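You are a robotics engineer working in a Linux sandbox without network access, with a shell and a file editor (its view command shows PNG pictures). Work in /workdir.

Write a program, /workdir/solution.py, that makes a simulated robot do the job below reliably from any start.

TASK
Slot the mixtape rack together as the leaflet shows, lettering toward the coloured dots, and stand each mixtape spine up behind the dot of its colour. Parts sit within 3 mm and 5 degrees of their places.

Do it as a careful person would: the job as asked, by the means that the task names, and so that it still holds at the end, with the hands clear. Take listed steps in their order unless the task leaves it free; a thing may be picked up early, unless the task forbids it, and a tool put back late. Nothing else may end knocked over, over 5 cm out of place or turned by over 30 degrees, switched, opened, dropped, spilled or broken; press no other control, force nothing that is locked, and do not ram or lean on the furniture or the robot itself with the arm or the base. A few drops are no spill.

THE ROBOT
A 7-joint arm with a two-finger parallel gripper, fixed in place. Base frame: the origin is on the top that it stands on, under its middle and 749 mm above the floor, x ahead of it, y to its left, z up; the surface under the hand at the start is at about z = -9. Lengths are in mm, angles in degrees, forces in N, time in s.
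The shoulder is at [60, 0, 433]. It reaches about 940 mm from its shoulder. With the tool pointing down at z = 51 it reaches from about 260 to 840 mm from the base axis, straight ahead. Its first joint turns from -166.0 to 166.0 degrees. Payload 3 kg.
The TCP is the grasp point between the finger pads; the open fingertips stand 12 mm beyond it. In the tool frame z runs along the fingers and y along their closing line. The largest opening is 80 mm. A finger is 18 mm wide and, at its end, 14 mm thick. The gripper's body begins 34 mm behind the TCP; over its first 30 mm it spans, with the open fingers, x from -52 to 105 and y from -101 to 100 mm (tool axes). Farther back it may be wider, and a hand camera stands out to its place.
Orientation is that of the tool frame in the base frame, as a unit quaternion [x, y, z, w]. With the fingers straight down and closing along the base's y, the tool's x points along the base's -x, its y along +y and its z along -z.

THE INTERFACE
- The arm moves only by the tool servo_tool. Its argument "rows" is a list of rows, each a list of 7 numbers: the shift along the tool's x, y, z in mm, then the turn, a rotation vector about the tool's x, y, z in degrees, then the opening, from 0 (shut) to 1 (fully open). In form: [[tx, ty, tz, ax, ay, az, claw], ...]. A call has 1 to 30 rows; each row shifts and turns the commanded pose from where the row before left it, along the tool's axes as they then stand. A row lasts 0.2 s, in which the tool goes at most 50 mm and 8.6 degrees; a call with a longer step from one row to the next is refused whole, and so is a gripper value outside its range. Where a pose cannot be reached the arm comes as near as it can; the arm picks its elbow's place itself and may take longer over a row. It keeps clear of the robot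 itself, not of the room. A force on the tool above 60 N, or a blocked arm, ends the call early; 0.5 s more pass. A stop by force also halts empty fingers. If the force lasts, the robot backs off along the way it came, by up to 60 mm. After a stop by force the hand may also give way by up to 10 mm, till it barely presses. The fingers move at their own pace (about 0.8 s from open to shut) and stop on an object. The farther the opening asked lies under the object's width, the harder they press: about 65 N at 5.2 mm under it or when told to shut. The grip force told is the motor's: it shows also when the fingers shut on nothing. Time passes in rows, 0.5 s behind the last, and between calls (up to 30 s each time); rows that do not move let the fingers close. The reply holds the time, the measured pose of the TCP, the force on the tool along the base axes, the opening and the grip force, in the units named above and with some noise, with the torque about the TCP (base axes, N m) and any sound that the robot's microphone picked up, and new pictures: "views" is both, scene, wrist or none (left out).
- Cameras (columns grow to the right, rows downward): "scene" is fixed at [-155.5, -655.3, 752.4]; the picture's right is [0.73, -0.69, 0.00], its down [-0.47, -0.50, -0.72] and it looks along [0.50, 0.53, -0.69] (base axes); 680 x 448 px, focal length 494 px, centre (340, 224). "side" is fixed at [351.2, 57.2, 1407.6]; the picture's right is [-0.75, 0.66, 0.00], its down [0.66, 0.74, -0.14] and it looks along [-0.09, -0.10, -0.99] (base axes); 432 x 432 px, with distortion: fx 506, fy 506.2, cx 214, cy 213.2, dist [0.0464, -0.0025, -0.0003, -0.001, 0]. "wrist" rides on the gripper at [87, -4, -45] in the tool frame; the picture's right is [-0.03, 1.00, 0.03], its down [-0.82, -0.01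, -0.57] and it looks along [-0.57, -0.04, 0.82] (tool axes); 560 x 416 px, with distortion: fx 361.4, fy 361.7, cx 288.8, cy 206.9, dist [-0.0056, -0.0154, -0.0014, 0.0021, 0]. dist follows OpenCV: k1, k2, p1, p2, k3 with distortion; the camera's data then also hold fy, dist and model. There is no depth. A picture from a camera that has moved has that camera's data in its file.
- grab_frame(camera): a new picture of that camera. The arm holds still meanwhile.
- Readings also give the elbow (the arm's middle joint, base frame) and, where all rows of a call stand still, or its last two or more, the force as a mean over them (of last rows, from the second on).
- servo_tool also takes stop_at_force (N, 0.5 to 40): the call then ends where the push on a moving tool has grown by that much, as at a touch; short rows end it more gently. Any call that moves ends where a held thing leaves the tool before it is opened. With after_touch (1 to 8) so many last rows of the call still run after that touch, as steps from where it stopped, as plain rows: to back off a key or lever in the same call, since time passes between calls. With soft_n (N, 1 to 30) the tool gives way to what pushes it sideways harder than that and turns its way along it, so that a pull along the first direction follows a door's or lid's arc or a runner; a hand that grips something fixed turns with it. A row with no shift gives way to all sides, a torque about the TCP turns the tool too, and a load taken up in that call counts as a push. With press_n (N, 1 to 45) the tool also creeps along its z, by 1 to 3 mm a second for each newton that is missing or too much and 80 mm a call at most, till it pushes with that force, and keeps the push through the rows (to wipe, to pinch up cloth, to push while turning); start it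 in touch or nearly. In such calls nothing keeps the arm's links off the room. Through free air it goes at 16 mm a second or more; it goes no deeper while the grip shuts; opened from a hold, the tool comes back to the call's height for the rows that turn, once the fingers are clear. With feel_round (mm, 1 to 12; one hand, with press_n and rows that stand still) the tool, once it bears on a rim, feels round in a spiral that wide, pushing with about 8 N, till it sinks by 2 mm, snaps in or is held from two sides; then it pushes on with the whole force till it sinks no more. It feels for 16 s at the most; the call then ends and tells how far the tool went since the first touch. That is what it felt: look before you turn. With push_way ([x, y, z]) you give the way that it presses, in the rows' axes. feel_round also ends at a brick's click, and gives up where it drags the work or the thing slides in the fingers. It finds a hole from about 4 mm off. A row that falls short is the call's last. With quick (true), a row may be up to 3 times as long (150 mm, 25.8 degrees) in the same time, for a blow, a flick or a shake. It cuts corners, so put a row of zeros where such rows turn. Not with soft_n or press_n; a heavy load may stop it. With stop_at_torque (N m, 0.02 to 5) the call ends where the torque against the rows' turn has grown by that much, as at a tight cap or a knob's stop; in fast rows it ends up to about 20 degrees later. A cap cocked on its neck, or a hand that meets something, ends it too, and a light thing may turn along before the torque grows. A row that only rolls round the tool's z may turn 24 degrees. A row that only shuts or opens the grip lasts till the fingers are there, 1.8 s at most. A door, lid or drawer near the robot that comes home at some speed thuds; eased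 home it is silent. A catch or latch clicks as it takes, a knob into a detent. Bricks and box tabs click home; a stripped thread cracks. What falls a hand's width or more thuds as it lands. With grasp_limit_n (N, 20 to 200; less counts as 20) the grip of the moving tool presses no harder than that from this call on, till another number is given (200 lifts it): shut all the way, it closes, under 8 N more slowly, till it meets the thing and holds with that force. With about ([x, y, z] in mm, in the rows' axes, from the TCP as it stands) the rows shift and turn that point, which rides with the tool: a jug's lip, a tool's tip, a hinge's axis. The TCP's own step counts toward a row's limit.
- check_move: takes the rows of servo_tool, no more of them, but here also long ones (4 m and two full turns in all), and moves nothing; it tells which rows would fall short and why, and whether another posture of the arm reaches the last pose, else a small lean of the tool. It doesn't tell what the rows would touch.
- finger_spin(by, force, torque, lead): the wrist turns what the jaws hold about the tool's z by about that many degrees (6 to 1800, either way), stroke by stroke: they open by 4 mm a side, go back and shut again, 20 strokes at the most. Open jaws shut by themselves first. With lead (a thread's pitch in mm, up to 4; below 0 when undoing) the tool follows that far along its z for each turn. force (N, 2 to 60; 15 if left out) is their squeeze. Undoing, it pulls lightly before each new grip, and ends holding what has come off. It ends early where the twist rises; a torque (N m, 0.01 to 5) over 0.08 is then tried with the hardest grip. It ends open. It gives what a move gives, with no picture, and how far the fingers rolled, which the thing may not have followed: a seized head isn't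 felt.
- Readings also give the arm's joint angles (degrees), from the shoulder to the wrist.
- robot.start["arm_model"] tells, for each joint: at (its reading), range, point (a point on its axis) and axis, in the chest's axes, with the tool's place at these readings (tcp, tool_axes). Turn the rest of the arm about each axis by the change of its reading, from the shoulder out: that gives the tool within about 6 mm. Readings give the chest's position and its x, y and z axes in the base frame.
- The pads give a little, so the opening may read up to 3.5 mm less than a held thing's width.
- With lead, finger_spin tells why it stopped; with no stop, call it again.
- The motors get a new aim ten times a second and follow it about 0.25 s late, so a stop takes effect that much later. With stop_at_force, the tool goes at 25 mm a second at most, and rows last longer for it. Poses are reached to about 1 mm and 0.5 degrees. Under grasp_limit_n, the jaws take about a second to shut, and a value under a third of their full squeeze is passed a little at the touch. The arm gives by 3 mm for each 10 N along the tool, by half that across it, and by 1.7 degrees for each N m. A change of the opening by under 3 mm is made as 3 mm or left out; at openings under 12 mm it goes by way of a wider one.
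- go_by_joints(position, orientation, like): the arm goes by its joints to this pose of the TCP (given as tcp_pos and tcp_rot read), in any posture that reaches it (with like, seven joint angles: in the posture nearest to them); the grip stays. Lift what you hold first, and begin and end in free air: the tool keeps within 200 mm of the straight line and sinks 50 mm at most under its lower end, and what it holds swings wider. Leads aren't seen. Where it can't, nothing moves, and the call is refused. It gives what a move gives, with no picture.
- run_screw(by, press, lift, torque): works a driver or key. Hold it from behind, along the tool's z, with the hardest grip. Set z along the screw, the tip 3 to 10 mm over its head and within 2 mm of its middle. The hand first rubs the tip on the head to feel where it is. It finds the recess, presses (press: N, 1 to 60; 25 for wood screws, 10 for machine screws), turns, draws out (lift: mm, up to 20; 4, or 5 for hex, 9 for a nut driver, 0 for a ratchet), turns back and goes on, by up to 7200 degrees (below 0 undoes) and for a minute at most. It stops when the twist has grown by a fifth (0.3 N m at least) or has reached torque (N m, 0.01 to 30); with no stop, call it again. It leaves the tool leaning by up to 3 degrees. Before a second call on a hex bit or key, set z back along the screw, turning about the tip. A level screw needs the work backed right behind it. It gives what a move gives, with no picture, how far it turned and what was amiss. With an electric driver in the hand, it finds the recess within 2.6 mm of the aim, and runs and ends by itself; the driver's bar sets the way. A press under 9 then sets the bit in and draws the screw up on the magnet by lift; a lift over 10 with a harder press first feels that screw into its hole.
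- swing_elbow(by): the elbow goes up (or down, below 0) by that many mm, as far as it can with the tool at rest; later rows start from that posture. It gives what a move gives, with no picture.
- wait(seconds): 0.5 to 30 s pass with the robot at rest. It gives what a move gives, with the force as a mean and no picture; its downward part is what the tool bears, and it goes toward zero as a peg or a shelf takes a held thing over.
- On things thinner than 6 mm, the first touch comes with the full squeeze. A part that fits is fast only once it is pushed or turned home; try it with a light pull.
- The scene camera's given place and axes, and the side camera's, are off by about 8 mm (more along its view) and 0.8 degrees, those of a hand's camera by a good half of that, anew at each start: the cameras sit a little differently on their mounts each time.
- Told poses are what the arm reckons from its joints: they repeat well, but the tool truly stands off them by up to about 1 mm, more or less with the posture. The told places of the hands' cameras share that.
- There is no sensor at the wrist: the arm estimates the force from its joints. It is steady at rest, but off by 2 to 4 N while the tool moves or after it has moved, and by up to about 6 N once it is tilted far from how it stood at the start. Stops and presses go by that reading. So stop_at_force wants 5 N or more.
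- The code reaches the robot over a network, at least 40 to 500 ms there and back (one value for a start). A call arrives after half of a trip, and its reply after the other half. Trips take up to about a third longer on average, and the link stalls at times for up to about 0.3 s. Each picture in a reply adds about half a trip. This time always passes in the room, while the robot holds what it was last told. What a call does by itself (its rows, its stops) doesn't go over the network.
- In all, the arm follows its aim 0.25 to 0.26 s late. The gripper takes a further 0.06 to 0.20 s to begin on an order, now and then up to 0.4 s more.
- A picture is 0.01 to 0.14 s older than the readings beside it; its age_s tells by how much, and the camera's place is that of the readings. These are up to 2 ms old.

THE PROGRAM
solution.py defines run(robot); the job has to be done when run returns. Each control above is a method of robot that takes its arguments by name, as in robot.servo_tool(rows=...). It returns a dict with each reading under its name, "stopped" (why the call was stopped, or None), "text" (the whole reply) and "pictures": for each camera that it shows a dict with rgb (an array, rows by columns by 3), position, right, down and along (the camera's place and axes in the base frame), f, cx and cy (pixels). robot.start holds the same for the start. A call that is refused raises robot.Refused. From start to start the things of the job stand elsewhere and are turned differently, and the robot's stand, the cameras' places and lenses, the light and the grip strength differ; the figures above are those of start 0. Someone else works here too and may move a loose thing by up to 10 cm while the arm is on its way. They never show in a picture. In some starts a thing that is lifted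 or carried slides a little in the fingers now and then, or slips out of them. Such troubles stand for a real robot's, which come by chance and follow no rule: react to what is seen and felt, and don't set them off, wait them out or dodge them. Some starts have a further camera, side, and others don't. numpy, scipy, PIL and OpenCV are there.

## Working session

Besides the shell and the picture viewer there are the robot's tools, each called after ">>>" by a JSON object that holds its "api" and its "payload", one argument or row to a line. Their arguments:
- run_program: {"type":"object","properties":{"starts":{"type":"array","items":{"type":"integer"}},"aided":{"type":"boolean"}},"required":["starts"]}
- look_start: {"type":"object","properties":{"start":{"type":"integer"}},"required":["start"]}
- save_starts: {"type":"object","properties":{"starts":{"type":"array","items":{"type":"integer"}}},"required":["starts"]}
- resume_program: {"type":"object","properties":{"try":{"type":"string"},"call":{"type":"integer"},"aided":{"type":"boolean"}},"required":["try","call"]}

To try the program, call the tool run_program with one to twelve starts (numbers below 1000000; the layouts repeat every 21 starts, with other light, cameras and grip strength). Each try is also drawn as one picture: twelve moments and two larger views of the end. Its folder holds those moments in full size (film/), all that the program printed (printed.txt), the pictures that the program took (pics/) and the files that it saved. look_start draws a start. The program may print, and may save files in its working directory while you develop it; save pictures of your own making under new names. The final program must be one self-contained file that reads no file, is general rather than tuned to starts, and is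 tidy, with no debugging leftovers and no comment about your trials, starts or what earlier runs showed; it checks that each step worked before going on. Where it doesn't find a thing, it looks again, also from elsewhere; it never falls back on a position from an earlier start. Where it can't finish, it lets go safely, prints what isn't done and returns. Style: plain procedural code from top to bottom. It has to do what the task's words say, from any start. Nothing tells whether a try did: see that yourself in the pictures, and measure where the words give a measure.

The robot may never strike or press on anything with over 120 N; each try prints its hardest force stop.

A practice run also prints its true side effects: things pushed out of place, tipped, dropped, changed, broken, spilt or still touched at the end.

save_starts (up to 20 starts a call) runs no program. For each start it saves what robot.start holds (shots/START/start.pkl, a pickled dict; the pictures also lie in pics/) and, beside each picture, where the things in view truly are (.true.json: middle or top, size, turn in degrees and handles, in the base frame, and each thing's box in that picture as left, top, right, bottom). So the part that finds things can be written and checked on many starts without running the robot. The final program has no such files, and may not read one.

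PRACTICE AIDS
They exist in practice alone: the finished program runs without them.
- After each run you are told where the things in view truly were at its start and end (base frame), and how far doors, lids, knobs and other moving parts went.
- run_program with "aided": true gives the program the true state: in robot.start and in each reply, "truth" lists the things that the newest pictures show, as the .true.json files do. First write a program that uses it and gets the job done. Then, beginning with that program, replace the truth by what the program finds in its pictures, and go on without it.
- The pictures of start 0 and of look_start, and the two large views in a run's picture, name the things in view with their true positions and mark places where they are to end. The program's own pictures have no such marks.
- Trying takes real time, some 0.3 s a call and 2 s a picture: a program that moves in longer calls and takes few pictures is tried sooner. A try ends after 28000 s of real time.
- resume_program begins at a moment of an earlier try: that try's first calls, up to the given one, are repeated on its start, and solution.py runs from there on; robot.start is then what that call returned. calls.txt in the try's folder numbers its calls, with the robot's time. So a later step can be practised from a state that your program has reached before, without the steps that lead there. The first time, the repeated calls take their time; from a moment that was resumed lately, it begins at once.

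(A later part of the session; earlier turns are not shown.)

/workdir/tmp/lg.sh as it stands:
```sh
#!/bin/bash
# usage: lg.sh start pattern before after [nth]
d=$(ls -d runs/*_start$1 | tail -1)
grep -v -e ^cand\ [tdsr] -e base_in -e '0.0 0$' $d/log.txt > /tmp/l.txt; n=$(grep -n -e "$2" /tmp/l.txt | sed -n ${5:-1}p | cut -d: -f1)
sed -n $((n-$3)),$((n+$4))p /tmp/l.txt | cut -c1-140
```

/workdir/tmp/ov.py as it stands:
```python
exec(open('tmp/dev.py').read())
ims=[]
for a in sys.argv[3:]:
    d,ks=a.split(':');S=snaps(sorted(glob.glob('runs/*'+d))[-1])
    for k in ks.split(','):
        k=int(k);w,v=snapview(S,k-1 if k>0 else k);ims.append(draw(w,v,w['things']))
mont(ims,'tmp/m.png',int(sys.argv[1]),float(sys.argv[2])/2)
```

>>> {"api": "run_program", "payload": {
  "starts": [54,63,64,65,66,67,69,70,71,72,73,74],
  "aided": true
}}

```text
start 54: the program ran to its end; ended at 1422 s after 543 calls; force stops 0; side effects: wj swift foot tipped; wj swift collar tipped; wj swift knob tipped; wj mix white is still touched; picture: runs/029_start54/film.png
truly, at the start (base frame, mm): rack divider middle [284.0, 188.0, 32.0], turned -175.0 degrees; rack divider middle [287.0, 144.0, 32.0], turned -175.0 degrees; rack divider middle [291.0, 99.0, 32.0], turned -176.0 degrees; rack divider middle [295.0, 54.0, 32.0], turned -175.0 degrees; front rail middle [189.0, -174.0, 20.0], turned 95.0 degrees; rack sign middle [435.0, -154.0, 50.0], turned 94.0 degrees; red mixtape middle [411.0, -519.0, 36.0], turned -175.0 degrees; orange mixtape middle [267.0, -478.0, 36.0], turned -175.0 degrees; yellow mixtape middle [406.0, -449.0, 36.0], turned -175.0 degrees; green mixtape middle [264.0, -442.0, 36.0], turned -174.0 degrees; teal mixtape middle [400.0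, -378.0, 36.0], turned 4.0 degrees; blue mixtape middle [270.0, -513.0, 36.0], turned -175.0 degrees; purple mixtape middle [408.0, -484.0, 36.0], turned -175.0 degrees; pink mixtape middle [403.0, -413.0, 36.0], turned -175.0 degrees; white mixtape middle [262.0, -407.0, 36.0], turned -175.0 degrees; mixtape rack leaflet middle [591.0, -55.0, 124.0], turned -85.0 degrees
truly, at the end (base frame, mm): rack divider middle [325.0, -320.0, 37.0], turned -175.0 degrees; rack divider middle [317.0, -216.0, 37.0], turned -175.0 degrees; rack divider middle [308.0, -111.0, 37.0], turned -175.0 degrees; rack divider middle [300.0, -7.0, 37.0], turned -176.0 degrees; front rail middle [256.0, -168.0, 48.0], turned 94.0 degrees; rack sign middle [369.0, -159.0, 78.0], turned -85.0 degrees; red mixtape middle [301.0, -27.0, 56.0], turned -175.0 degrees; orange mixtape middle [304.0, -59.0, 56.0], turned -175.0 degrees; yellow mixtape middle [306.0, -92.0, 56.0], turned -175.0 degrees; green mixtape middle [265.0, -442.0, 36.0], turned -174.0 degrees; teal mixtape middle [400.0, -378.0, 36.0], turned 4.0 degrees; blue mixtape middle [270.0, -513.0, 36.0], turned -175.0 degrees; purple mixtape middle [409.0, -484.0, 36.0], turned -175.0 degrees; pink mixtape middle [403.0, -413.0, 36.0], turned -175.0 degrees; white mixtape middle [261.0, -407.0, 36.0], turned -175.0 degrees; tape rack base middle [312.0, -164.0, 19.0], turned -85.0 degrees
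divider 2: the fingers don't hold it
the mixtape for dot 3: the arm was stopped on its way (the held thing left the tool; the commanded pose is now the measured one)
the mixtape for dot 4: the fingers did not get round it
the mixtape for dot 4: the fingers did not get round it
the mixtape for dot 4: the fingers did not get round it
the mixtape for dot 4: the fingers did not get round it
the mixtape for dot 4: the fingers did not get round it
the mixtape for dot 4: the fingers did not get round it
the mixtape for dot 4: the fingers did not get round it
the mixtape for dot 4: the fingers did not get round it
gave up

start 63: the program ran to its end; ended at 817 s after 355 calls; force stops 0; side effects: the hand isn't clear of wj rack wall3; picture: runs/029_start63/film.png
truly, at the start (base frame, mm): rack divider middle [371.0, 243.0, 29.0], turned 169.0 degrees; rack divider middle [363.0, 199.0, 29.0], turned 169.0 degrees; rack divider middle [354.0, 155.0, 29.0], turned 169.0 degrees; rack divider middle [346.0, 111.0, 29.0], turned 169.0 degrees; front rail middle [179.0, -73.0, 17.0], turned 83.0 degrees; rack sign middle [428.0, -128.0, 47.0], turned 79.0 degrees; red mixtape middle [309.0, -476.0, 33.0], turned 169.0 degrees; orange mixtape middle [180.0, -398.0, 33.0], turned 169.0 degrees; yellow mixtape middle [322.0, -406.0, 33.0], turned 169.0 degrees; green mixtape middle [187.0, -362.0, 33.0], turned 169.0 degrees; teal mixtape middle [335.0, -336.0, 33.0], turned 169.0 degrees; blue mixtape middle [174.0, -433.0, 33.0], turned 169.0 degrees; purple mixtape middle [315.0, -441.0, 33.0], turned 169.0 degrees; pink mixtape middle [328.0, -371.0, 33.0], turned 169.0 degrees; white mixtape middle [193.0, -327.0, 33.0], turned 168.0 degrees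; mixtape rack leaflet middle [621.0, 20.0, 128.0], turned -98.0 degrees
truly, at the end (base frame, mm): rack divider middle [297.0, -157.0, 34.0], turned 170.0 degrees; rack divider middle [316.0, -54.0, 34.0], turned 169.0 degrees; rack divider middle [341.0, 158.0, 20.0], turned 169.0 degrees; rack divider middle [335.0, 50.0, 34.0], turned 169.0 degrees; front rail middle [179.0, -73.0, 17.0], turned 83.0 degrees; rack sign middle [428.0, -128.0, 47.0], turned 79.0 degrees; red mixtape middle [309.0, -476.0, 33.0], turned 169.0 degrees; orange mixtape middle [180.0, -397.0, 33.0], turned 169.0 degrees; yellow mixtape middle [322.0, -406.0, 33.0], turned 169.0 degrees; green mixtape middle [187.0, -362.0, 33.0], turned 169.0 degrees; teal mixtape middle [335.0, -336.0, 33.0], turned 169.0 degrees; blue mixtape middle [174.0, -432.0, 33.0], turned 169.0 degrees; purple mixtape middle [315.0, -441.0, 33.0], turned 169.0 degrees; pink mixtape middle [328.0, -371.0, 33.0], turned 169.0 degrees; white mixtape middle [193.0, -327.0, 33.0], turned 168.0 degrees; mixtape rack project board middle [306.0, -105.0, 3.0], turned -101.0 degrees
divider 2: the fingers don't hold it
divider 3: the fingers don't hold it
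divider 4: the fingers did not get round it
divider 4: the fingers did not get round it
divider 4: the fingers did not get round it
divider 4: the fingers did not get round it
divider 4: the fingers did not get round it
divider 4: the fingers did not get round it
divider 4: the fingers did not get round it
divider 4: the fingers did not get round it
gave up

start 64: the program ran to its end; ended at 335 s after 142 calls; force stops 2, the hardest at 60 N; side effects: none; picture: runs/029_start64/film.png
truly, at the start (base frame, mm): rack divider middle [313.0, 48.0, 29.0], turned 174.0 degrees; rack divider middle [309.0, 3.0, 29.0], turned 174.0 degrees; rack divider middle [304.0, -43.0, 29.0], turned -5.0 degrees; rack divider middle [300.0, -89.0, 29.0], turned 174.0 degrees; front rail middle [152.0, -299.0, 17.0], turned 84.0 degrees; rack sign middle [404.0, -324.0, 48.0], turned 84.0 degrees; red mixtape middle [313.0, -688.0, 33.0], turned 174.0 degrees; orange mixtape middle [176.0, -620.0, 33.0], turned 174.0 degrees; yellow mixtape middle [320.0, -616.0, 33.0], turned 174.0 degrees; green mixtape middle [179.0, -584.0, 33.0], turned 174.0 degrees; teal mixtape middle [328.0, -543.0, 33.0], turned 174.0 degrees; blue mixtape middle [172.0, -656.0, 33.0], turned 174.0 degrees; purple mixtape middle [317.0, -652.0, 33.0], turned -6.0 degrees; pink mixtape middle [324.0, -579.0, 33.0], turned 174.0 degrees; white mixtape middle [183.0, -547.0, 33.0], turned 174.0 degrees
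truly, at the end (base frame, mm): rack divider middle [273.0, -365.0, 34.0], turned 174.0 degrees; rack divider middle [283.0, -259.0, 34.0], turned 174.0 degrees; rack divider middle [289.0, -123.0, 20.0], turned -6.0 degrees; rack divider middle [294.0, -153.0, 34.0], turned 174.0 degrees; front rail middle [152.0, -299.0, 17.0], turned 84.0 degrees; rack sign middle [404.0, -324.0, 48.0], turned 84.0 degrees; red mixtape middle [313.0, -688.0, 33.0], turned 174.0 degrees; orange mixtape middle [176.0, -620.0, 33.0], turned 174.0 degrees; yellow mixtape middle [320.0, -616.0, 33.0], turned 174.0 degrees; green mixtape middle [179.0, -584.0, 33.0], turned 174.0 degrees; teal mixtape middle [328.0, -543.0, 33.0], turned 174.0 degrees; blue mixtape middle [172.0, -656.0, 33.0], turned 174.0 degrees; purple mixtape middle [317.0, -652.0, 33.0], turned -6.0 degrees; pink mixtape middle [324.0, -579.0, 33.0], turned 174.0 degrees; white mixtape middle [183.0, -547.0, 33.0], turned 174.0 degrees; tape rack base middle [278.0, -312.0, 16.0], turned -96.0 degrees
divider 2: the fingers don't hold it
divider 4: no grip brings it to its place
Not done: divider 4, the sign, the front rail, the mixtape for dot 1, the mixtape for dot 2, the mixtape for dot 3, the mixtape for dot 4, the mixtape for dot 5, the mixtape for dot 6, the mixtape for dot 7, the mixtape for dot 8, the mixtape for dot 9

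start 65: the program ran to its end; ended at 312 s after 140 calls; force stops 0; side effects: none; picture: runs/029_start65/film.png
truly, at the start (base frame, mm): rack divider middle [406.0, 78.0, 33.0], turned 148.0 degrees; rack divider middle [382.0, 38.0, 33.0], turned 148.0 degrees; rack divider middle [357.0, -2.0, 33.0], turned 148.0 degrees; rack divider middle [332.0, -42.0, 33.0], turned 148.0 degrees; front rail middle [103.0, -170.0, 21.0], turned 58.0 degrees; rack sign middle [323.0, -305.0, 52.0], turned 58.0 degrees; red mixtape middle [77.0, -599.0, 37.0], turned 148.0 degrees; orange mixtape middle [-19.0, -475.0, 37.0], turned 149.0 degrees; yellow mixtape middle [116.0, -536.0, 37.0], turned 148.0 degrees; green mixtape middle [0.0, -443.0, 37.0], turned 148.0 degrees; teal mixtape middle [155.0, -473.0, 37.0], turned 148.0 degrees; blue mixtape middle [-39.0, -507.0, 37.0], turned 148.0 degrees; purple mixtape middle [96.0, -568.0, 37.0], turned 148.0 degrees; pink mixtape middle [135.0, -504.0, 37.0], turned 148.0 degrees; white mixtape middle [20.0, -412.0, 37.0], turned 148.0 degrees; tape rack base middle [213.0, -237.0, 19.0], turned -122.0 degrees
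truly, at the end (base frame, mm): rack divider middle [184.0, -284.0, 38.0], turned 149.0 degrees; rack divider middle [242.0, -191.0, 38.0], turned 149.0 degrees; rack divider middle [351.0, -95.0, 23.0], turned 148.0 degrees; rack divider middle [298.0, -98.0, 38.0], turned 148.0 degrees; front rail middle [103.0, -170.0, 21.0], turned 58.0 degrees; rack sign middle [323.0, -305.0, 52.0], turned 58.0 degrees; red mixtape middle [77.0, -599.0, 37.0], turned 148.0 degrees; orange mixtape middle [-19.0, -475.0, 37.0], turned 149.0 degrees; yellow mixtape middle [116.0, -536.0, 37.0], turned 148.0 degrees; green mixtape middle [0.0, -443.0, 37.0], turned 148.0 degrees; teal mixtape middle [155.0, -473.0, 37.0], turned 148.0 degrees; blue mixtape middle [-39.0, -507.0, 37.0], turned 148.0 degrees; purple mixtape middle [96.0, -568.0, 37.0], turned 148.0 degrees; pink mixtape middle [135.0, -504.0, 37.0], turned 148.0 degrees; white mixtape middle [20.0, -412.0, 37.0], turned 148.0 degrees; mixtape rack leaflet middle [575.0, -197.0, 116.0], turned -124.0 degrees
divider 2: the fingers don't hold it
divider 4: no grip brings it to its place
Not done: divider 4, the sign, the front rail, the mixtape for dot 1, the mixtape for dot 2, the mixtape for dot 3, the mixtape for dot 4, the mixtape for dot 5, the mixtape for dot 6, the mixtape for dot 7, the mixtape for dot 8, the mixtape for dot 9

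start 66: the program ran to its end; ended at 227 s after 91 calls; force stops 1, the hardest at 60 N; side effects: none; picture: runs/029_start66/film.png
truly, at the start (base frame, mm): rack divider middle [274.0, 209.0, 39.0], turned -175.0 degrees; rack divider middle [272.0, 161.0, 39.0], turned -175.0 degrees; rack divider middle [283.0, 115.0, 39.0], turned -175.0 degrees; rack divider middle [287.0, 68.0, 39.0], turned -174.0 degrees; front rail middle [180.0, -173.0, 26.0], turned 95.0 degrees; rack sign middle [438.0, -148.0, 58.0], turned 95.0 degrees; red mixtape middle [418.0, -533.0, 43.0], turned -175.0 degrees; orange mixtape middle [266.0, -491.0, 43.0], turned -175.0 degrees; yellow mixtape middle [411.0, -458.0, 43.0], turned -175.0 degrees; green mixtape middle [263.0, -454.0, 43.0], turned -175.0 degrees; teal mixtape middle [404.0, -384.0, 43.0], turned -175.0 degrees; blue mixtape middle [270.0, -528.0, 43.0], turned -175.0 degrees; purple mixtape middle [414.0, -496.0, 43.0], turned -175.0 degrees; pink mixtape middle [407.0, -421.0, 43.0], turned -175.0 degrees; white mixtape middle [259.0, -417.0, 43.0], turned -175.0 degrees; mixtape rack leaflet middle [585.0, -33.0, 125.0], turned -83.0 degrees
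truly, at the end (base frame, mm): rack divider middle [274.0, 209.0, 39.0], turned -175.0 degrees; rack divider middle [272.0, 162.0, 39.0], turned -175.0 degrees; rack divider middle [288.0, -10.0, 58.0], turned -175.0 degrees; rack divider middle [293.0, 4.0, 44.0], turned -175.0 degrees; front rail middle [180.0, -173.0, 26.0], turned 95.0 degrees; rack sign middle [438.0, -148.0, 58.0], turned 95.0 degrees; red mixtape middle [418.0, -533.0, 43.0], turned -175.0 degrees; orange mixtape middle [266.0, -491.0, 43.0], turned -175.0 degrees; yellow mixtape middle [411.0, -458.0, 43.0], turned -175.0 degrees; green mixtape middle [263.0, -454.0, 43.0], turned -175.0 degrees; teal mixtape middle [404.0, -384.0, 43.0], turned -175.0 degrees; blue mixtape middle [270.0, -528.0, 43.0], turned -175.0 degrees; purple mixtape middle [414.0, -496.0, 43.0], turned -175.0 degrees; pink mixtape middle [407.0, -421.0, 43.0], turned -175.0 degrees; white mixtape middle [259.0, -417.0, 43.0], turned -175.0 degrees; purple band t-shirt middle [202.0, 427.0, 42.0], its own corners (two of the hem, then the upper outer ends) [[72.0, 415.0, 3.0], [207.0, 452.0, 0.0], [111.0, 296.0, 0.0], [117.0, 484.0, 0.0]], the middle of its top edge [332.0, 411.0, 4.0], 13% lying open
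divider 2: the fingers don't hold it
divider 2: no grip brings it to its place
Not done: divider 2, divider 3, divider 4, the sign, the front rail, the mixtape for dot 1, the mixtape for dot 2, the mixtape for dot 3, the mixtape for dot 4, the mixtape for dot 5, the mixtape for dot 6, the mixtape for dot 7, the mixtape for dot 8, the mixtape for dot 9

start 67: the program ran to its end; ended at 254 s after 114 calls; force stops 0; side effects: none; picture: runs/029_start67/film.png
truly, at the start (base frame, mm): rack divider middle [238.0, -577.0, 31.0], turned -7.0 degrees; rack divider middle [244.0, -529.0, 31.0], turned -7.0 degrees; rack divider middle [250.0, -482.0, 31.0], turned -7.0 degrees; rack divider middle [256.0, -435.0, 31.0], turned -7.0 degrees; front rail middle [414.0, -220.0, 18.0], turned -106.0 degrees; rack sign middle [154.0, -188.0, 50.0], turned -97.0 degrees; red mixtape middle [257.0, 188.0, 35.0], turned -7.0 degrees; orange mixtape middle [398.0, 114.0, 35.0], turned -7.0 degrees; yellow mixtape middle [247.0, 113.0, 35.0], turned -7.0 degrees; green mixtape middle [393.0, 76.0, 35.0], turned -7.0 degrees; teal mixtape middle [238.0, 38.0, 35.0], turned 173.0 degrees; blue mixtape middle [402.0, 151.0, 35.0], turned -7.0 degrees; purple mixtape middle [252.0, 151.0, 35.0], turned -7.0 degrees; pink mixtape middle [252.0, 75.0, 35.0], turned -7.0 degrees; white mixtape middle [389.0, 39.0, 35.0], turned -7.0 degrees; tape rack base middle [284.0, -204.0, 17.0], turned 83.0 degrees
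truly, at the end (base frame, mm): rack divider middle [238.0, -577.0, 31.0], turned -7.0 degrees; rack divider middle [277.0, -259.0, 36.0], turned -7.0 degrees; rack divider middle [246.0, -407.0, 23.0], turned -5.0 degrees; rack divider middle [264.0, -369.0, 36.0], turned -7.0 degrees; front rail middle [414.0, -220.0, 18.0], turned -106.0 degrees; rack sign middle [154.0, -188.0, 50.0], turned -97.0 degrees; red mixtape middle [257.0, 188.0, 35.0], turned -7.0 degrees; orange mixtape middle [398.0, 114.0, 35.0], turned -7.0 degrees; yellow mixtape middle [247.0, 113.0, 35.0], turned -7.0 degrees; green mixtape middle [393.0, 76.0, 35.0], turned -7.0 degrees; teal mixtape middle [238.0, 38.0, 35.0], turned 173.0 degrees; blue mixtape middle [402.0, 151.0, 35.0], turned -7.0 degrees; purple mixtape middle [252.0, 151.0, 35.0], turned -7.0 degrees; pink mixtape middle [252.0, 75.0, 35.0], turned -7.0 degrees; white mixtape middle [389.0, 39.0, 35.0], turned -7.0 degrees; purple band t-shirt middle [263.0, -801.0, 34.0], its own corners (two of the hem, then the upper outer ends) [[393.0, -817.0, -5.0], [252.0, -824.0, -8.0], [380.0, -692.0, -8.0], [334.0, -874.0, -8.0]], the middle of its top edge [139.0, -757.0, -4.0], 13% lying open
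divider 2: the fingers don't hold it
divider 3: no grip brings it to its place
Not done: divider 3, divider 4, the sign, the front rail, the mixtape for dot 1, the mixtape for dot 2, the mixtape for dot 3, the mixtape for dot 4, the mixtape for dot 5, the mixtape for dot 6, the mixtape for dot 7, the mixtape for dot 8, the mixtape for dot 9

start 69: the program ran to its end; ended at 210 s after 82 calls; force stops 0; side effects: none; picture: runs/029_start69/film.png
truly, at the start (base frame, mm): rack divider middle [255.0, 250.0, 39.0], turned -170.0 degrees; rack divider middle [263.0, 204.0, 39.0], turned 11.0 degrees; rack divider middle [272.0, 158.0, 39.0], turned -170.0 degrees; rack divider middle [280.0, 112.0, 39.0], turned -170.0 degrees; front rail middle [194.0, -131.0, 27.0], turned 110.0 degrees; rack sign middle [447.0, -88.0, 58.0], turned 100.0 degrees; red mixtape middle [469.0, -466.0, 43.0], turned -170.0 degrees; orange mixtape middle [306.0, -440.0, 43.0], turned 11.0 degrees; yellow mixtape middle [446.0, -396.0, 43.0], turned -170.0 degrees; green mixtape middle [300.0, -404.0, 43.0], turned -170.0 degrees; teal mixtape middle [420.0, -325.0, 43.0], turned -170.0 degrees; blue mixtape middle [313.0, -476.0, 43.0], turned -170.0 degrees; purple mixtape middle [453.0, -432.0, 43.0], turned -170.0 degrees; pink mixtape middle [440.0, -359.0, 43.0], turned -170.0 degrees; white mixtape middle [293.0, -367.0, 43.0], turned 10.0 degrees; tape rack base middle [321.0, -111.0, 25.0], turned -80.0 degrees
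truly, at the end (base frame, mm): rack divider middle [255.0, 250.0, 39.0], turned -170.0 degrees; rack divider middle [263.0, 204.0, 39.0], turned 11.0 degrees; rack divider middle [243.0, -26.0, 41.0], turned -145.0 degrees; rack divider middle [291.0, 50.0, 44.0], turned -170.0 degrees; front rail middle [194.0, -132.0, 27.0], turned 110.0 degrees; rack sign middle [447.0, -88.0, 58.0], turned 100.0 degrees; red mixtape middle [469.0, -466.0, 43.0], turned -170.0 degrees; orange mixtape middle [306.0, -440.0, 43.0], turned 11.0 degrees; yellow mixtape middle [446.0, -396.0, 43.0], turned -170.0 degrees; green mixtape middle [300.0, -404.0, 43.0], turned -170.0 degrees; teal mixtape middle [420.0, -325.0, 43.0], turned -170.0 degrees; blue mixtape middle [313.0, -476.0, 43.0], turned -170.0 degrees; purple mixtape middle [453.0, -432.0, 43.0], turned -170.0 degrees; pink mixtape middle [440.0, -359.0, 43.0], turned -170.0 degrees; white mixtape middle [293.0, -367.0, 43.0], turned 10.0 degrees; mixtape rack leaflet middle [563.0, 136.0, 140.0], turned -80.0 degrees
divider 2: the fingers don't hold it
divider 2: no grip brings it to its place
Not done: divider 2, divider 3, divider 4, the sign, the front rail, the mixtape for dot 1, the mixtape for dot 2, the mixtape for dot 3, the mixtape for dot 4, the mixtape for dot 5, the mixtape for dot 6, the mixtape for dot 7, the mixtape for dot 8, the mixtape for dot 9

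start 70: the program ran to its end; ended at 1459 s after 671 calls; force stops 0; side effects: wj swift foot tipped; wj swift collar tipped; picture: runs/029_start70/film.png
truly, at the start (base frame, mm): rack divider middle [345.0, 132.0, 36.0], turned 171.0 degrees; rack divider middle [346.0, 86.0, 36.0], turned 171.0 degrees; rack divider middle [331.0, 42.0, 36.0], turned 171.0 degrees; rack divider middle [324.0, -4.0, 36.0], turned 171.0 degrees; front rail middle [166.0, -204.0, 24.0], turned 81.0 degrees; rack sign middle [414.0, -243.0, 55.0], turned 81.0 degrees; red mixtape middle [304.0, -599.0, 40.0], turned 171.0 degrees; orange mixtape middle [171.0, -524.0, 40.0], turned 172.0 degrees; yellow mixtape middle [315.0, -528.0, 40.0], turned 171.0 degrees; green mixtape middle [177.0, -488.0, 40.0], turned 171.0 degrees; teal mixtape middle [326.0, -456.0, 40.0], turned 171.0 degrees; blue mixtape middle [165.0, -559.0, 40.0], turned 171.0 degrees; purple mixtape middle [309.0, -563.0, 40.0], turned 171.0 degrees; pink mixtape middle [320.0, -492.0, 40.0], turned -10.0 degrees; white mixtape middle [182.0, -452.0, 40.0], turned 171.0 degrees
truly, at the end (base frame, mm): rack divider middle [282.0, -276.0, 41.0], turned 171.0 degrees; rack divider middle [298.0, -171.0, 41.0], turned 171.0 degrees; rack divider middle [266.0, -381.0, 41.0], turned 171.0 degrees; rack divider middle [314.0, -66.0, 41.0], turned 171.0 degrees; front rail middle [233.0, -215.0, 53.0], turned 81.0 degrees; rack sign middle [347.0, -232.0, 83.0], turned -99.0 degrees; red mixtape middle [312.0, -85.0, 60.0], turned -8.0 degrees; orange mixtape middle [307.0, -118.0, 60.0], turned -8.0 degrees; yellow mixtape middle [301.0, -150.0, 60.0], turned -9.0 degrees; green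 mixtape middle [294.0, -190.0, 60.0], turned -9.0 degrees; teal mixtape middle [289.0, -223.0, 60.0], turned -9.0 degrees; blue mixtape middle [285.0, -256.0, 60.0], turned 171.0 degrees; purple mixtape middle [278.0, -295.0, 60.0], turned 171.0 degrees; pink mixtape middle [274.0, -328.0, 60.0], turned 171.0 degrees; white mixtape middle [269.0, -361.0, 60.0], turned 171.0 degrees; tape rack base middle [290.0, -223.0, 23.0], turned -99.0 degrees
divider 2: the fingers don't hold it
divider 4: it is not where it was
the mixtape for dot 4: the fingers don't hold it
the mixtape for dot 4: no grip brings it to its place
The rack is built and all mixtapes are in their places.

start 71: the program ran to its end; ended at 387 s after 140 calls; force stops 0; side effects: none; picture: runs/029_start71/film.png
truly, at the start (base frame, mm): rack divider middle [330.0, 103.0, 36.0], turned 167.0 degrees; rack divider middle [320.0, 58.0, 36.0], turned 167.0 degrees; rack divider middle [310.0, 12.0, 36.0], turned 167.0 degrees; rack divider middle [300.0, -33.0, 36.0], turned 167.0 degrees; front rail middle [126.0, -225.0, 23.0], turned 77.0 degrees; rack sign middle [374.0, -281.0, 54.0], turned 77.0 degrees; red mixtape middle [238.0, -635.0, 40.0], turned 167.0 degrees; orange mixtape middle [109.0, -549.0, 40.0], turned 167.0 degrees; yellow mixtape middle [255.0, -563.0, 40.0], turned 167.0 degrees; green mixtape middle [117.0, -513.0, 40.0], turned 167.0 degrees; teal mixtape middle [271.0, -491.0, 40.0], turned 167.0 degrees; blue mixtape middle [101.0, -585.0, 40.0], turned 167.0 degrees; purple mixtape middle [247.0, -599.0, 40.0], turned 167.0 degrees; pink mixtape middle [263.0, -527.0, 40.0], turned 167.0 degrees; white mixtape middle [125.0, -477.0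, 40.0], turned 167.0 degrees; tape rack base middle [250.0, -253.0, 22.0], turned -103.0 degrees
truly, at the end (base frame, mm): rack divider middle [238.0, -306.0, 40.0], turned 167.0 degrees; rack divider middle [262.0, -200.0, 41.0], turned 167.0 degrees; rack divider middle [441.0, -41.0, 10.0], turned 50.0 degrees; rack divider middle [286.0, -95.0, 40.0], turned 167.0 degrees; front rail middle [126.0, -225.0, 23.0], turned 77.0 degrees; rack sign middle [375.0, -281.0, 54.0], turned 77.0 degrees; red mixtape middle [238.0, -635.0, 40.0], turned 167.0 degrees; orange mixtape middle [109.0, -549.0, 40.0], turned 167.0 degrees; yellow mixtape middle [255.0, -563.0, 40.0], turned 167.0 degrees; green mixtape middle [117.0, -513.0, 40.0], turned 167.0 degrees; teal mixtape middle [271.0, -491.0, 40.0], turned 167.0 degrees; blue mixtape middle [101.0, -585.0, 40.0], turned 167.0 degrees; purple mixtape middle [247.0, -599.0, 40.0], turned 167.0 degrees; pink mixtape middle [263.0, -527.0, 40.0], turned 167.0 degrees; white mixtape middle [125.0, -477.0, 40.0], turned 167.0 degrees; mixtape rack leaflet middle [587.0, -124.0, 128.0], turned -102.0 degrees
divider 2: the fingers don't hold it
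divider 4: no grip brings it to its place
Not done: divider 4, the sign, the front rail, the mixtape for dot 1, the mixtape for dot 2, the mixtape for dot 3, the mixtape for dot 4, the mixtape for dot 5, the mixtape for dot 6, the mixtape for dot 7, the mixtape for dot 8, the mixtape for dot 9

start 72: the program ran to its end; ended at 462 s after 174 calls; force stops 0; side effects: none; picture: runs/029_start72/film.png
truly, at the start (base frame, mm): rack divider middle [274.0, 185.0, 35.0], turned -168.0 degrees; rack divider middle [284.0, 139.0, 35.0], turned -168.0 degrees; rack divider middle [294.0, 92.0, 35.0], turned -168.0 degrees; rack divider middle [304.0, 45.0, 35.0], turned -168.0 degrees; front rail middle [225.0, -211.0, 22.0], turned 102.0 degrees; rack sign middle [482.0, -156.0, 54.0], turned 102.0 degrees; red mixtape middle [508.0, -546.0, 39.0], turned -168.0 degrees; orange mixtape middle [350.0, -522.0, 39.0], turned -168.0 degrees; yellow mixtape middle [492.0, -472.0, 39.0], turned -168.0 degrees; green mixtape middle [333.0, -487.0, 39.0], turned -168.0 degrees; teal mixtape middle [476.0, -398.0, 39.0], turned -168.0 degrees; blue mixtape middle [358.0, -559.0, 39.0], turned -168.0 degrees; purple mixtape middle [500.0, -509.0, 39.0], turned -168.0 degrees; pink mixtape middle [484.0, -435.0, 39.0], turned -168.0 degrees; white mixtape middle [334.0, -448.0, 39.0], turned -168.0 degrees; tape rack base middle [353.0, -183.0, 21.0], turned -78.0 degrees
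truly, at the end (base frame, mm): rack divider middle [365.0, -238.0, 40.0], turned -168.0 degrees; rack divider middle [342.0, -129.0, 40.0], turned -167.0 degrees; rack divider middle [344.0, 65.0, 27.0], turned -168.0 degrees; rack divider middle [318.0, -19.0, 40.0], turned -168.0 degrees; front rail middle [225.0, -211.0, 22.0], turned 102.0 degrees; rack sign middle [482.0, -155.0, 54.0], turned 102.0 degrees; red mixtape middle [508.0, -546.0, 39.0], turned -168.0 degrees; orange mixtape middle [350.0, -522.0, 39.0], turned -168.0 degrees; yellow mixtape middle [492.0, -472.0, 39.0], turned -168.0 degrees; green mixtape middle [333.0, -487.0, 39.0], turned -168.0 degrees; teal mixtape middle [476.0, -398.0, 39.0], turned -168.0 degrees; blue mixtape middle [358.0, -559.0, 39.0], turned -168.0 degrees; purple mixtape middle [500.0, -509.0, 39.0], turned -168.0 degrees; pink mixtape middle [484.0, -435.0, 39.0], turned -168.0 degrees; white mixtape middle [334.0, -448.0, 39.0], turned -168.0 degrees; mixtape rack leaflet middle [594.0, 53.0, 133.0], turned -78.0 degrees
divider 2: the fingers don't hold it
divider 4: it is not where it was
divider 4: no grip brings it to its place
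Not done: divider 4, the sign, the front rail, the mixtape for dot 1, the mixtape for dot 2, the mixtape for dot 3, the mixtape for dot 4, the mixtape for dot 5, the mixtape for dot 6, the mixtape for dot 7, the mixtape for dot 8, the mixtape for dot 9

start 73: the program ran to its end; ended at 1303 s after 544 calls; force stops 0; side effects: none; picture: runs/029_start73/film.png
truly, at the start (base frame, mm): rack divider middle [276.0, -619.0, 36.0], turned -3.0 degrees; rack divider middle [278.0, -572.0, 36.0], turned -3.0 degrees; rack divider middle [287.0, -526.0, 36.0], turned -3.0 degrees; rack divider middle [284.0, -478.0, 36.0], turned -3.0 degrees; front rail middle [427.0, -256.0, 23.0], turned -93.0 degrees; rack sign middle [168.0, -241.0, 55.0], turned -93.0 degrees; red mixtape middle [247.0, 136.0, 40.0], turned -3.0 degrees; orange mixtape middle [391.0, 72.0, 40.0], turned -3.0 degrees; yellow mixtape middle [242.0, 62.0, 40.0], turned -3.0 degrees; green mixtape middle [388.0, 34.0, 40.0], turned -3.0 degrees; teal mixtape middle [238.0, -13.0, 40.0], turned -3.0 degrees; blue mixtape middle [393.0, 109.0, 40.0], turned -3.0 degrees; purple mixtape middle [245.0, 99.0, 40.0], turned -3.0 degrees; pink mixtape middle [240.0, 25.0, 40.0], turned -3.0 degrees; white mixtape middle [386.0, -3.0, 40.0], turned -3.0 degrees; tape rack base middle [298.0, -249.0, 22.0], turned 87.0 degrees
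truly, at the end (base frame, mm): rack divider middle [308.0, -85.0, 41.0], turned -3.0 degrees; rack divider middle [301.0, -194.0, 41.0], turned -3.0 degrees; rack divider middle [295.0, -304.0, 41.0], turned -3.0 degrees; rack divider middle [288.0, -414.0, 41.0], turned -3.0 degrees; front rail middle [358.0, -253.0, 53.0], turned -93.0 degrees; rack sign middle [238.0, -246.0, 84.0], turned 86.0 degrees; red mixtape middle [185.0, -35.0, 21.0], turned 12.0 degrees; orange mixtape middle [291.0, -359.0, 61.0], turned 176.0 degrees; yellow mixtape middle [294.0, -324.0, 61.0], turned -3.0 degrees; green mixtape middle [296.0, -283.0, 61.0], turned -3.0 degrees; teal mixtape middle [299.0, -249.0, 61.0], turned -2.0 degrees; blue mixtape middle [300.0, -215.0, 61.0], turned 177.0 degrees; purple mixtape middle [304.0, -173.0, 61.0], turned -4.0 degrees; pink mixtape middle [305.0, -139.0, 61.0], turned -4.0 degrees; white mixtape middle [308.0, -105.0, 61.0], turned -4.0 degrees; tape rack base middle [298.0, -249.0, 22.0], turned 87.0 degrees
divider 2: the fingers don't hold it
the mixtape for dot 1: the fingers don't hold it
the mixtape for dot 1: it is not where it was
the mixtape for dot 1: no grip brings it to its place
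the mixtape for dot 1: the fingers can't reach the spot to press on
the mixtape for dot 1: no grip brings it to its place
the mixtape for dot 1: no grip brings it to its place
Not done: the mixtape for dot 1

start 74: the program ran to its end; ended at 1159 s after 547 calls; force stops 0; side effects: none; picture: runs/029_start74/film.png
truly, at the start (base frame, mm): rack divider middle [317.0, -56.0, 39.0], turned 173.0 degrees; rack divider middle [312.0, -102.0, 39.0], turned 173.0 degrees; rack divider middle [306.0, -148.0, 39.0], turned 173.0 degrees; rack divider middle [306.0, -195.0, 39.0], turned 173.0 degrees; front rail middle [145.0, -408.0, 27.0], turned -89.0 degrees; rack sign middle [399.0, -435.0, 58.0], turned 83.0 degrees; red mixtape middle [298.0, -801.0, 43.0], turned 173.0 degrees; orange mixtape middle [160.0, -728.0, 43.0], turned 173.0 degrees; yellow mixtape middle [307.0, -728.0, 43.0], turned 173.0 degrees; green mixtape middle [165.0, -691.0, 43.0], turned 173.0 degrees; teal mixtape middle [316.0, -655.0, 43.0], turned 173.0 degrees; blue mixtape middle [156.0, -764.0, 43.0], turned 173.0 degrees; purple mixtape middle [302.0, -764.0, 43.0], turned 173.0 degrees; pink mixtape middle [311.0, -691.0, 43.0], turned 173.0 degrees; white mixtape middle [169.0, -655.0, 43.0], turned 173.0 degrees; mixtape rack leaflet middle [573.0, -265.0, 124.0], turned -100.0 degrees
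truly, at the end (base frame, mm): rack divider middle [252.0, -580.0, 44.0], turned 173.0 degrees; rack divider middle [279.0, -365.0, 44.0], turned 173.0 degrees; rack divider middle [265.0, -473.0, 44.0], turned 173.0 degrees; rack divider middle [292.0, -257.0, 44.0], turned 173.0 degrees; front rail middle [213.0, -411.0, 56.0], turned -97.0 degrees; rack sign middle [330.0, -426.0, 87.0], turned -97.0 degrees; red mixtape middle [289.0, -277.0, 63.0], turned 173.0 degrees; orange mixtape middle [285.0, -312.0, 64.0], turned 174.0 degrees; yellow mixtape middle [281.0, -345.0, 63.0], turned 173.0 degrees; green mixtape middle [277.0, -385.0, 63.0], turned 173.0 degrees; teal mixtape middle [272.0, -419.0, 64.0], turned -7.0 degrees; blue mixtape middle [268.0, -453.0, 63.0], turned 173.0 degrees; purple mixtape middle [263.0, -493.0, 64.0], turned 172.0 degrees; pink mixtape middle [258.0, -526.0, 64.0], turned -7.0 degrees; white mixtape middle [254.0, -560.0, 64.0], turned 173.0 degrees; tape rack base middle [272.0, -419.0, 25.0], turned -97.0 degrees
divider 2: the fingers don't hold it
the mixtape for dot 5: the fingers don't hold it
The rack is built and all mixtapes are in their places.
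```

```bash
cd /workdir && tmp/lg.sh 54 'missed' 4 1; grep -e missed -e '^take tape' -e pressed runs/029_start54/log.txt | tail -26 | cut -c1-130; echo; grep -e missed -e '^take' -e 'stand up' runs/029_start63/log.txt | tail -9 | cut -c1-130
```

```text
  misfit [0.3 -0.1 0.1 0.3 0.3 0.1]
take tape [7.0 0.0 60.3 -179.3 0.0 15.7] -0.0 0 8 4.4
 snap 80 t 1081.7
  refit tape  [-0.6 -0.5 0.2 -0.1 -0.1 0.0] 0.86 26
  missed [-3.3 -0.9 -18.6 -0.1 0.0 -0.0] 30.8 [-1.6, 1.2, -1.1]
TROUBLE the mixtape for dot 4 the fingers did not get round it [257.7 -443.6 82.4 -8.7 169.9 0.7]
  pressed 20 [-0.3 -0.2 -0.1 -0.0 0.1 -0.2] STOP [-0.2, 0.8, 0.4]
take tape [-7.0 0.0 60.3 -180.0 0.0 0.0] 0.0 1 8 10.3
  pressed 20 [-0.2 -0.2 -0.2 -0.1 0.1 -0.2] STOP [0.3, 0.9, -1.3]
take tape [-7.0 0.0 60.3 0.0 170.0 0.0] -0.0 1 8 8.3
  pressed 20 [-0.1 0.3 0.2 0.3 -0.1 0.2] STOP [0.3, 3.5, 1.4]
take tape [-7.0 0.0 60.3 0.0 170.0 0.0] 0.0 1 8 5.6
take tape [-36.4 -7.5 32.7 15.7 119.3 119.3] -0.0 14 8 16.1
take tape [-20.0 0.0 70.2 166.3 -0.0 68.9] 0.0 37 8 7.9
take tape [-7.0 0.0 60.3 0.0 170.0 0.0] 0.0 1 8 8.0
  pressed 20 [0.1 -0.1 0.4 0.0 -0.1 0.3] STOP [-0.2, 1.3, 0.8]
take tape [7.0 0.0 60.3 -179.3 0.0 15.7] -0.0 0 8 4.4
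  missed [-3.3 -0.9 -18.6 -0.1 0.0 -0.0] 30.8 [-1.6, 1.2, -1.1]
take tape [0.0 0.0 60.3 -179.3 0.0 15.7] -0.0 0 8 5.3
  missed [-2.5 -0.5 -18.6 -0.2 0.2 -0.2] 30.8 [-0.8, 1.6, -1.0]
take tape [-7.0 0.0 60.3 0.0 170.0 0.0] -0.0 1 8 5.6
  missed [-2.4 0.2 -19.1 -0.3 0.0 -0.1] 30.8 [-1.0, 1.1, 0.5]
take tape [14.0 0.0 60.3 -179.3 0.0 15.7] -0.0 0 8 6.5
  missed [-3.0 -1.1 -18.8 0.3 0.2 -0.2] 30.8 [-1.9, 0.3, -0.9]
take tape [0.0 0.0 60.3 0.0 170.0 0.0] -0.0 1 8 6.5
  missed [-3.3 1.5 -18.8 0.2 0.0 -0.1] 30.8 [-1.2, 0.9, -0.5]
take tape [21.0 0.0 60.3 179.3 -0.0 15.7] -0.0 1 8 7.5
  missed [3.3 -0.8 -18.8 0.2 -0.3 -0.1] 30.8 [-1.2, 2.0, 1.4]
take tape [14.0 0.0 60.3 179.3 -0.0 15.7] -0.0 1 8 7.6
  missed [3.3 -0.1 -18.6 0.0 -0.1 0.2] 30.8 [-1.5, 1.6, -0.1]
take tape [-14.0 0.0 60.3 0.0 170.0 0.0] -0.0 1 8 7.8
  missed [-3.7 1.4 -18.2 0.2 0.0 -0.2] 30.8 [-1.2, 0.4, 0.3]

stand up 89.985 to [-127.9 248.7 73.1 23.5 87.8 -23.5]
take divider [-12.5 2.3 28.6 -0.0 127.3 -127.3] -0.0 16 8 14.6
  missed [-1.0 -0.2 -6.5 0.1 0.1 0.1] 72.0 [-1.0, 1.0, 3.0]
stand up 90.032 to [-127.9 248.7 73.1 23.5 87.8 -23.5]
take divider [-6.9 4.2 28.6 -15.7 119.3 -119.3] -0.0 16 8 14.5
  missed [-1.1 -0.5 -6.3 0.1 0.2 0.0] 72.0 [-2.9, 1.9, 2.5]
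stand up 90.0 to [-127.9 248.7 73.1 23.5 87.8 -23.5]
take divider [-0.0 2.3 28.6 -0.0 127.3 -127.3] -0.0 16 8 14.7
  missed [0.3 -1.0 -6.6 0.1 0.2 -0.1] 72.0 [-0.5, 2.0, 0.8]
```

```bash
cd /workdir && python3 tmp/ov.py 3 0.8 start63:-3 start64:-2 start65:-2 start66:-2 start67:-2 start69:-2 start71:-2 start72:-2 start73:-5; grep -e TROUBLE -e UNKNOWN -e '!!' runs/029_start{64,65,66,67,69,71,72}/log.txt | cut -c10-150
```

```text
start64/log.txt:  !! 76.8 {'stopped in row 16': 'the force on the tool passed its limit at 60 N (the readings are from after the stop); the c
start64/log.txt:  !! 80.5 {'stopped in row 9': 'the force on the tool passed its limit at 60 N (the readings are from after the stop); the co
start64/log.txt:  !! 175.5 {'heard': 'thud'} [301.7, -133.2, 205.3]
start64/log.txt:TROUBLE divider 2 the fingers don't hold it [301.7 -133.2 205.3 2.3 -158.0 -10.3]
start64/log.txt:TROUBLE divider 4 no grip
start65/log.txt:  !! 171.0 {'heard': 'thud'} [336.7, -60.4, 210.7]
start65/log.txt:TROUBLE divider 2 the fingers don't hold it [336.6 -60.4 210.6 -45.4 -164.8 -1.0]
start65/log.txt:TROUBLE divider 4 no grip
start66/log.txt:  !! 74.1 {'stopped in row 16': 'the force on the tool passed its limit at 60 N (the readings are from after the stop); the c
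start66/log.txt:TROUBLE divider 2 the fingers don't hold it [300.4 -9.6 217.9 21.7 -154.1 6.4]
start66/log.txt:UNKNOWN rack divider [288.0, -10.0, 58.0] -175.0 23 [29.0, 87.0]
start66/log.txt:TROUBLE divider 2 no grip
start67/log.txt:  !! 168.3 {'heard': 'thud'} [255.9, -439.8, 209.4]
start67/log.txt:TROUBLE divider 2 the fingers don't hold it [255.9 -439.8 209.4 -23.1 -173.3 3.2]
start67/log.txt:UNKNOWN rack divider [246.0, -407.0, 23.0] -5.0 85 [16.0, 30.0]
start67/log.txt:TROUBLE divider 3 no grip
start69/log.txt:TROUBLE divider 2 the fingers don't hold it [303.2 53.5 217.7 29.7 -156.3 16.6]
start69/log.txt:UNKNOWN front rail [194.0, -132.0, 27.0] 110.0 0 [9.0, 44.0]
start69/log.txt:TROUBLE divider 2 no grip
start71/log.txt:  !! 206.4 {'heard': 'thud'} [291.0, -75.5, 211.6]
start71/log.txt:TROUBLE divider 2 the fingers don't hold it [291.0 -75.5 211.5 -11.9 -160.6 9.2]
start71/log.txt:TROUBLE divider 4 no grip
start72/log.txt:  !! 199.3 {'heard': 'thud'} [317.8, 20.7, 213.8]
start72/log.txt:TROUBLE divider 2 the fingers don't hold it [317.7 20.7 213.8 33.6 -158.8 13.2]
start72/log.txt:TROUBLE divider 4 it is not where it was [367.5 127.0 216.9 -40.6 -160.8 -1.8]
start72/log.txt:TROUBLE divider 4 no grip
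```

View /workdir/tmp/m.png

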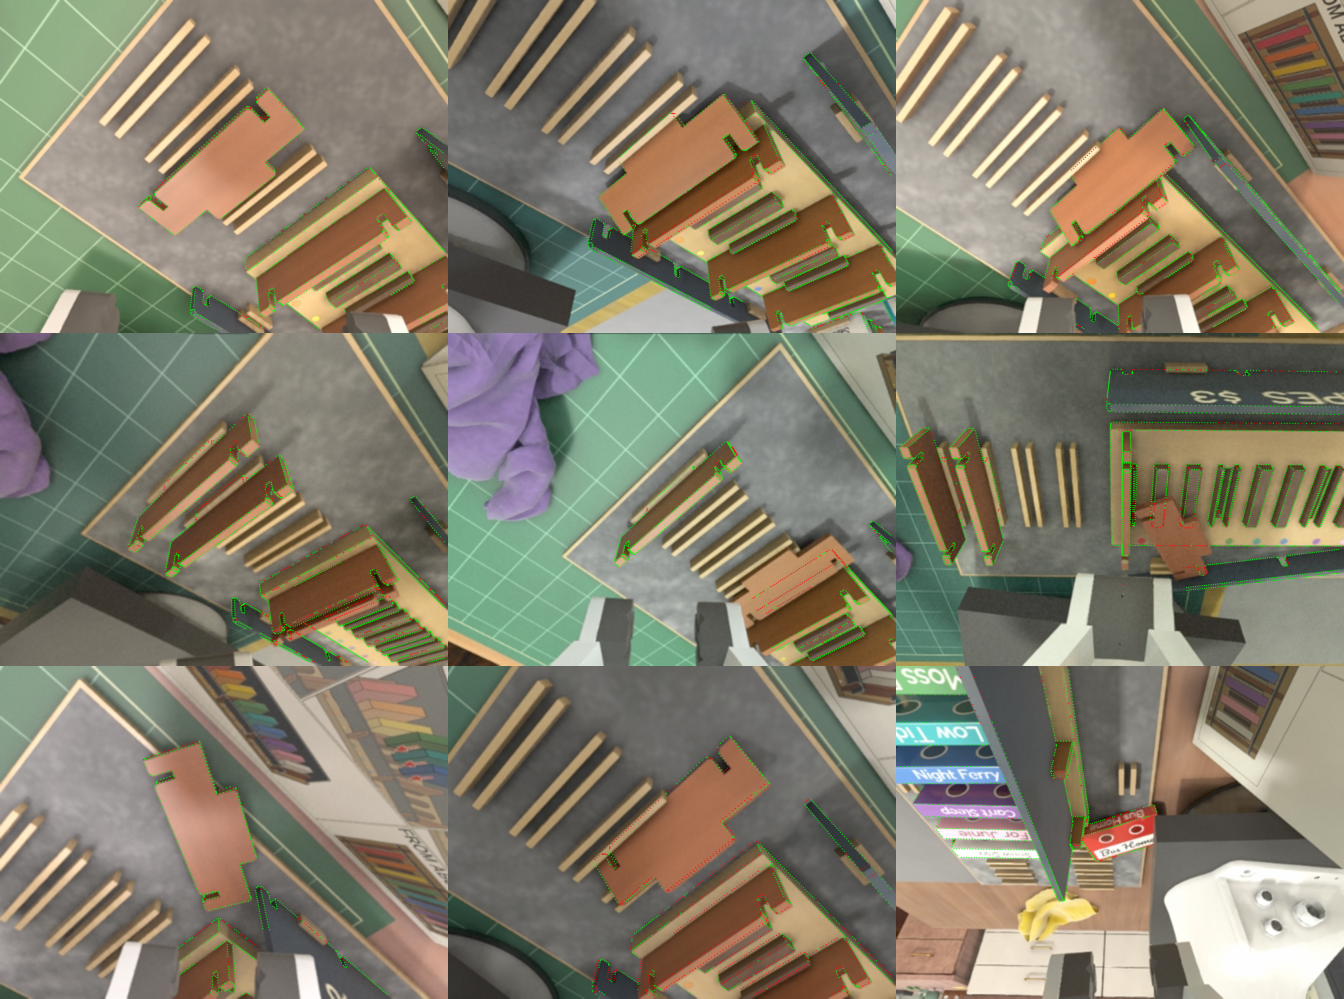

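```bash
cd /workdir && for s in 66 67 69; do echo == $s; sed -n '/DROP/,$p' runs/029_start$s/log.txt | grep -e cand -e 'refit div' -e 'refit rail' -e TROUBLE | head -9 | cut -c1-110; done; for s in 70 73 74 72; do echo == $s; grep -e 'stand up' -e 'set down' -e dragged -e TROUBLE runs/029_start$s/log.txt | head -7| cut -c1-110; done; echo; grep -A1 -B1 'limit at' runs/029_start6[46]/log.txt | cut -c1-120; grep -e calibrated -e '^mount' runs/029_start64/log.txt
```

```text
== 66
TROUBLE divider 2 the fingers don't hold it [300.4 -9.6 217.9 21.7 -154.1 6.4]
  refit rail  [0.1 0.1 0.1 0.2 0.1 0.0] 0.85 285
  refit divider  [-0.0 1.0 -0.0 1.0 -0.2 -0.1] 0.87 319
  refit divider  [0.3 0.2 -0.1 0.4 -0.1 0.1] 0.85 364
cand divider 0.2 0.7 237 [271.9 169.1 9.1 -0.4 -0.1 5.3]
cand divider 0.17 0.43 38 [603.6 503.3 9.1 0.3 -0.4 -109.6]
cand divider 0.16 0.59 314 [275.1 202.0 9.0 -0.1 1.5 -174.5]
cand fallen divider 0.86 320 [288.1 -9.8 57.8] 22.865
cand fallen divider 0.86 320 [288.1 -9.8 57.8] 22.858
== 67
TROUBLE divider 2 the fingers don't hold it [255.9 -439.8 209.4 -23.1 -173.3 3.2]
  refit rail  [-0.0 -0.3 -0.0 -0.3 -0.0 0.0] 0.9 220
  refit divider  [-0.1 -0.9 0.0 -0.7 0.1 0.0] 0.88 343
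  refit divider  [-0.2 -0.6 0.1 -0.4 -0.0 0.0] 0.92 298
cand divider 0.14 0.59 265 [244.3 -534.8 0.7 -0.3 -4.1 173.0]
cand divider 0.12 0.4 238 [239.6 -571.5 -0.3 -1.6 -0.0 -6.8]
cand fallen divider 0.85 266 [246.1 -408.6 23.9] 85.813
cand fallen divider 0.85 269 [246.1 -408.6 24.1] 85.993
cand fallen divider 0.85 267 [246.1 -408.6 23.9] 85.883
== 69
TROUBLE divider 2 the fingers don't hold it [303.2 53.5 217.7 29.7 -156.3 16.6]
  refit divider  [-0.1 -0.1 0.1 0.0 -0.1 0.0] 0.92 329
  refit rail  [-0.0 0.8 -0.3 0.3 -0.0 0.2] 0.78 188
  refit divider  [-0.1 -0.9 0.1 -0.8 -0.0 0.0] 0.91 272
cand rail 0.2 0.77 188 [193.1 -131.4 9.5 -0.5 0.4 -69.6]
cand divider 0.14 0.17 24 [-9.2 -351.3 9.9 0.6 -1.0 -119.2]
cand divider 0.13 0.73 26 [480.9 -220.1 9.8 -1.6 1.6 -79.7]
cand rail 0.13 0.11 11 [-88.4 -500.3 9.9 0.0 0.0 -118.3]
cand rail 0.12 0.27 33 [-83.7 -509.0 10.1 0.3 0.0 61.4]
== 70
TROUBLE divider 2 the fingers don't hold it [335.9 24.8 212.5 6.4 -173.6 -4.3]
  dragged [84.7 62.0 -0.1] [83.7 62.2 -1.8] None [-3.7, -4.5, 6.0]
TROUBLE divider 4 it is not where it was [375.2 53.5 220.8 -76.3 -150.8 -14.8]
stand up 89.865 to [-104.6 256.2 74.1 -69.3 69.3 69.3]
  set down [-0.4 -0.1 -1.2 -0.5 0.0 0.1] -0.425 STOP [-0.6, -2.4, 2.2]
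stand up 89.995 to [-95.1 -0.0 -0.0 0.0 -0.0 90.0]
  set down [0.2 -0.7 -0.5 -0.1 0.2 0.2] 0.5 STOP [-1.7, -1.1, 0.5]
== 73
TROUBLE divider 2 the fingers don't hold it [289.6 -449.4 214.7 14.5 174.3 6.5]
TROUBLE the mixtape for dot 1 the fingers don't hold it [263.7 16.5 225.4 -17.8 -156.2 -4.0]
TROUBLE the mixtape for dot 1 it is not where it was [340.7 13.7 154.3 -163.2 36.7 30.4]
TROUBLE the mixtape for dot 1 no grip
TROUBLE the mixtape for dot 1 the fingers can't reach the spot to press on [284.7 -148.9 198.9 -151.8 63.4 26.
TROUBLE the mixtape for dot 1 no grip
TROUBLE the mixtape for dot 1 no grip
== 74
TROUBLE divider 2 the fingers don't hold it [290.9 -266.8 216.4 -8.3 -168.9 4.8]
stand up 22.107 to [106.4 290.3 0.0 -0.0 -0.0 -90.0]
  set down [0.0 0.1 -0.0 0.1 -0.0 -0.1] 0.012 STOP [3.4, -1.6, 1.2]
TROUBLE the mixtape for dot 5 the fingers don't hold it [305.8 -489.6 225.2 -30.2 -161.5 1.0]
stand up 26.538 to [106.4 290.3 0.0 -0.0 0.0 90.0]
  set down [-0.0 -0.8 1.4 -0.1 -0.1 0.1] -1.431 STOP [1.6, -2.3, 2.5]
== 72
TROUBLE divider 2 the fingers don't hold it [317.7 20.7 213.8 33.6 -158.8 13.2]
  dragged [56.9 88.2 0.2] [58.3 88.8 -15.5] None [1.8, -0.3, -0.3]
TROUBLE divider 4 it is not where it was [367.5 127.0 216.9 -40.6 -160.8 -1.8]
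TROUBLE divider 4 no grip

runs/029_start64/log.txt-cand divider 0.32 0.95 253 [313.0 48.2 -0.5 0.1 0.5 174.4]
runs/029_start64/log.txt:  !! 76.8 {'stopped in row 16': 'the force on the tool passed its limit at 60 N (the readings a
runs/029_start64/log.txt:  !! 80.5 {'stopped in row 9': 'the force on the tool passed its limit at 60 N (the readings ar
runs/029_start64/log.txt-  felt [inf 1.1 0.2 0.0]
--
runs/029_start66/log.txt-cand divider 0.3 0.82 229 [272.7 162.4 9.4 -0.1 1.0 -174.6]
runs/029_start66/log.txt:  !! 74.1 {'stopped in row 16': 'the force on the tool passed its limit at 60 N (the readings a
runs/029_start66/log.txt-  felt [inf -0.4 -0.5]
calibrated 0.91 0.958 4.1 0.959
calibrated 0.93 0.958 4.1 0.96
calibrated 0.95 0.958 4.1 0.96
calibrated 0.97 0.958 4.1 0.96
calibrated 0.99 0.958 4.1 0.96
calibrated 1.01 0.958 4.1 0.959
calibrated 1.03 0.958 4.1 0.96
mount [2.8 -0.6 6.4 0.2 0.2 0.3] 0.956 [278.0 -311.6 -0.1 0.0 0.0 -5.6] [0.3 0.3 0.3 0.1 0.1 0.1]
```

```bash
cd /workdir && python3 tmp/ov.py 2 1 start54:80,81
```

```text
(no output)
```

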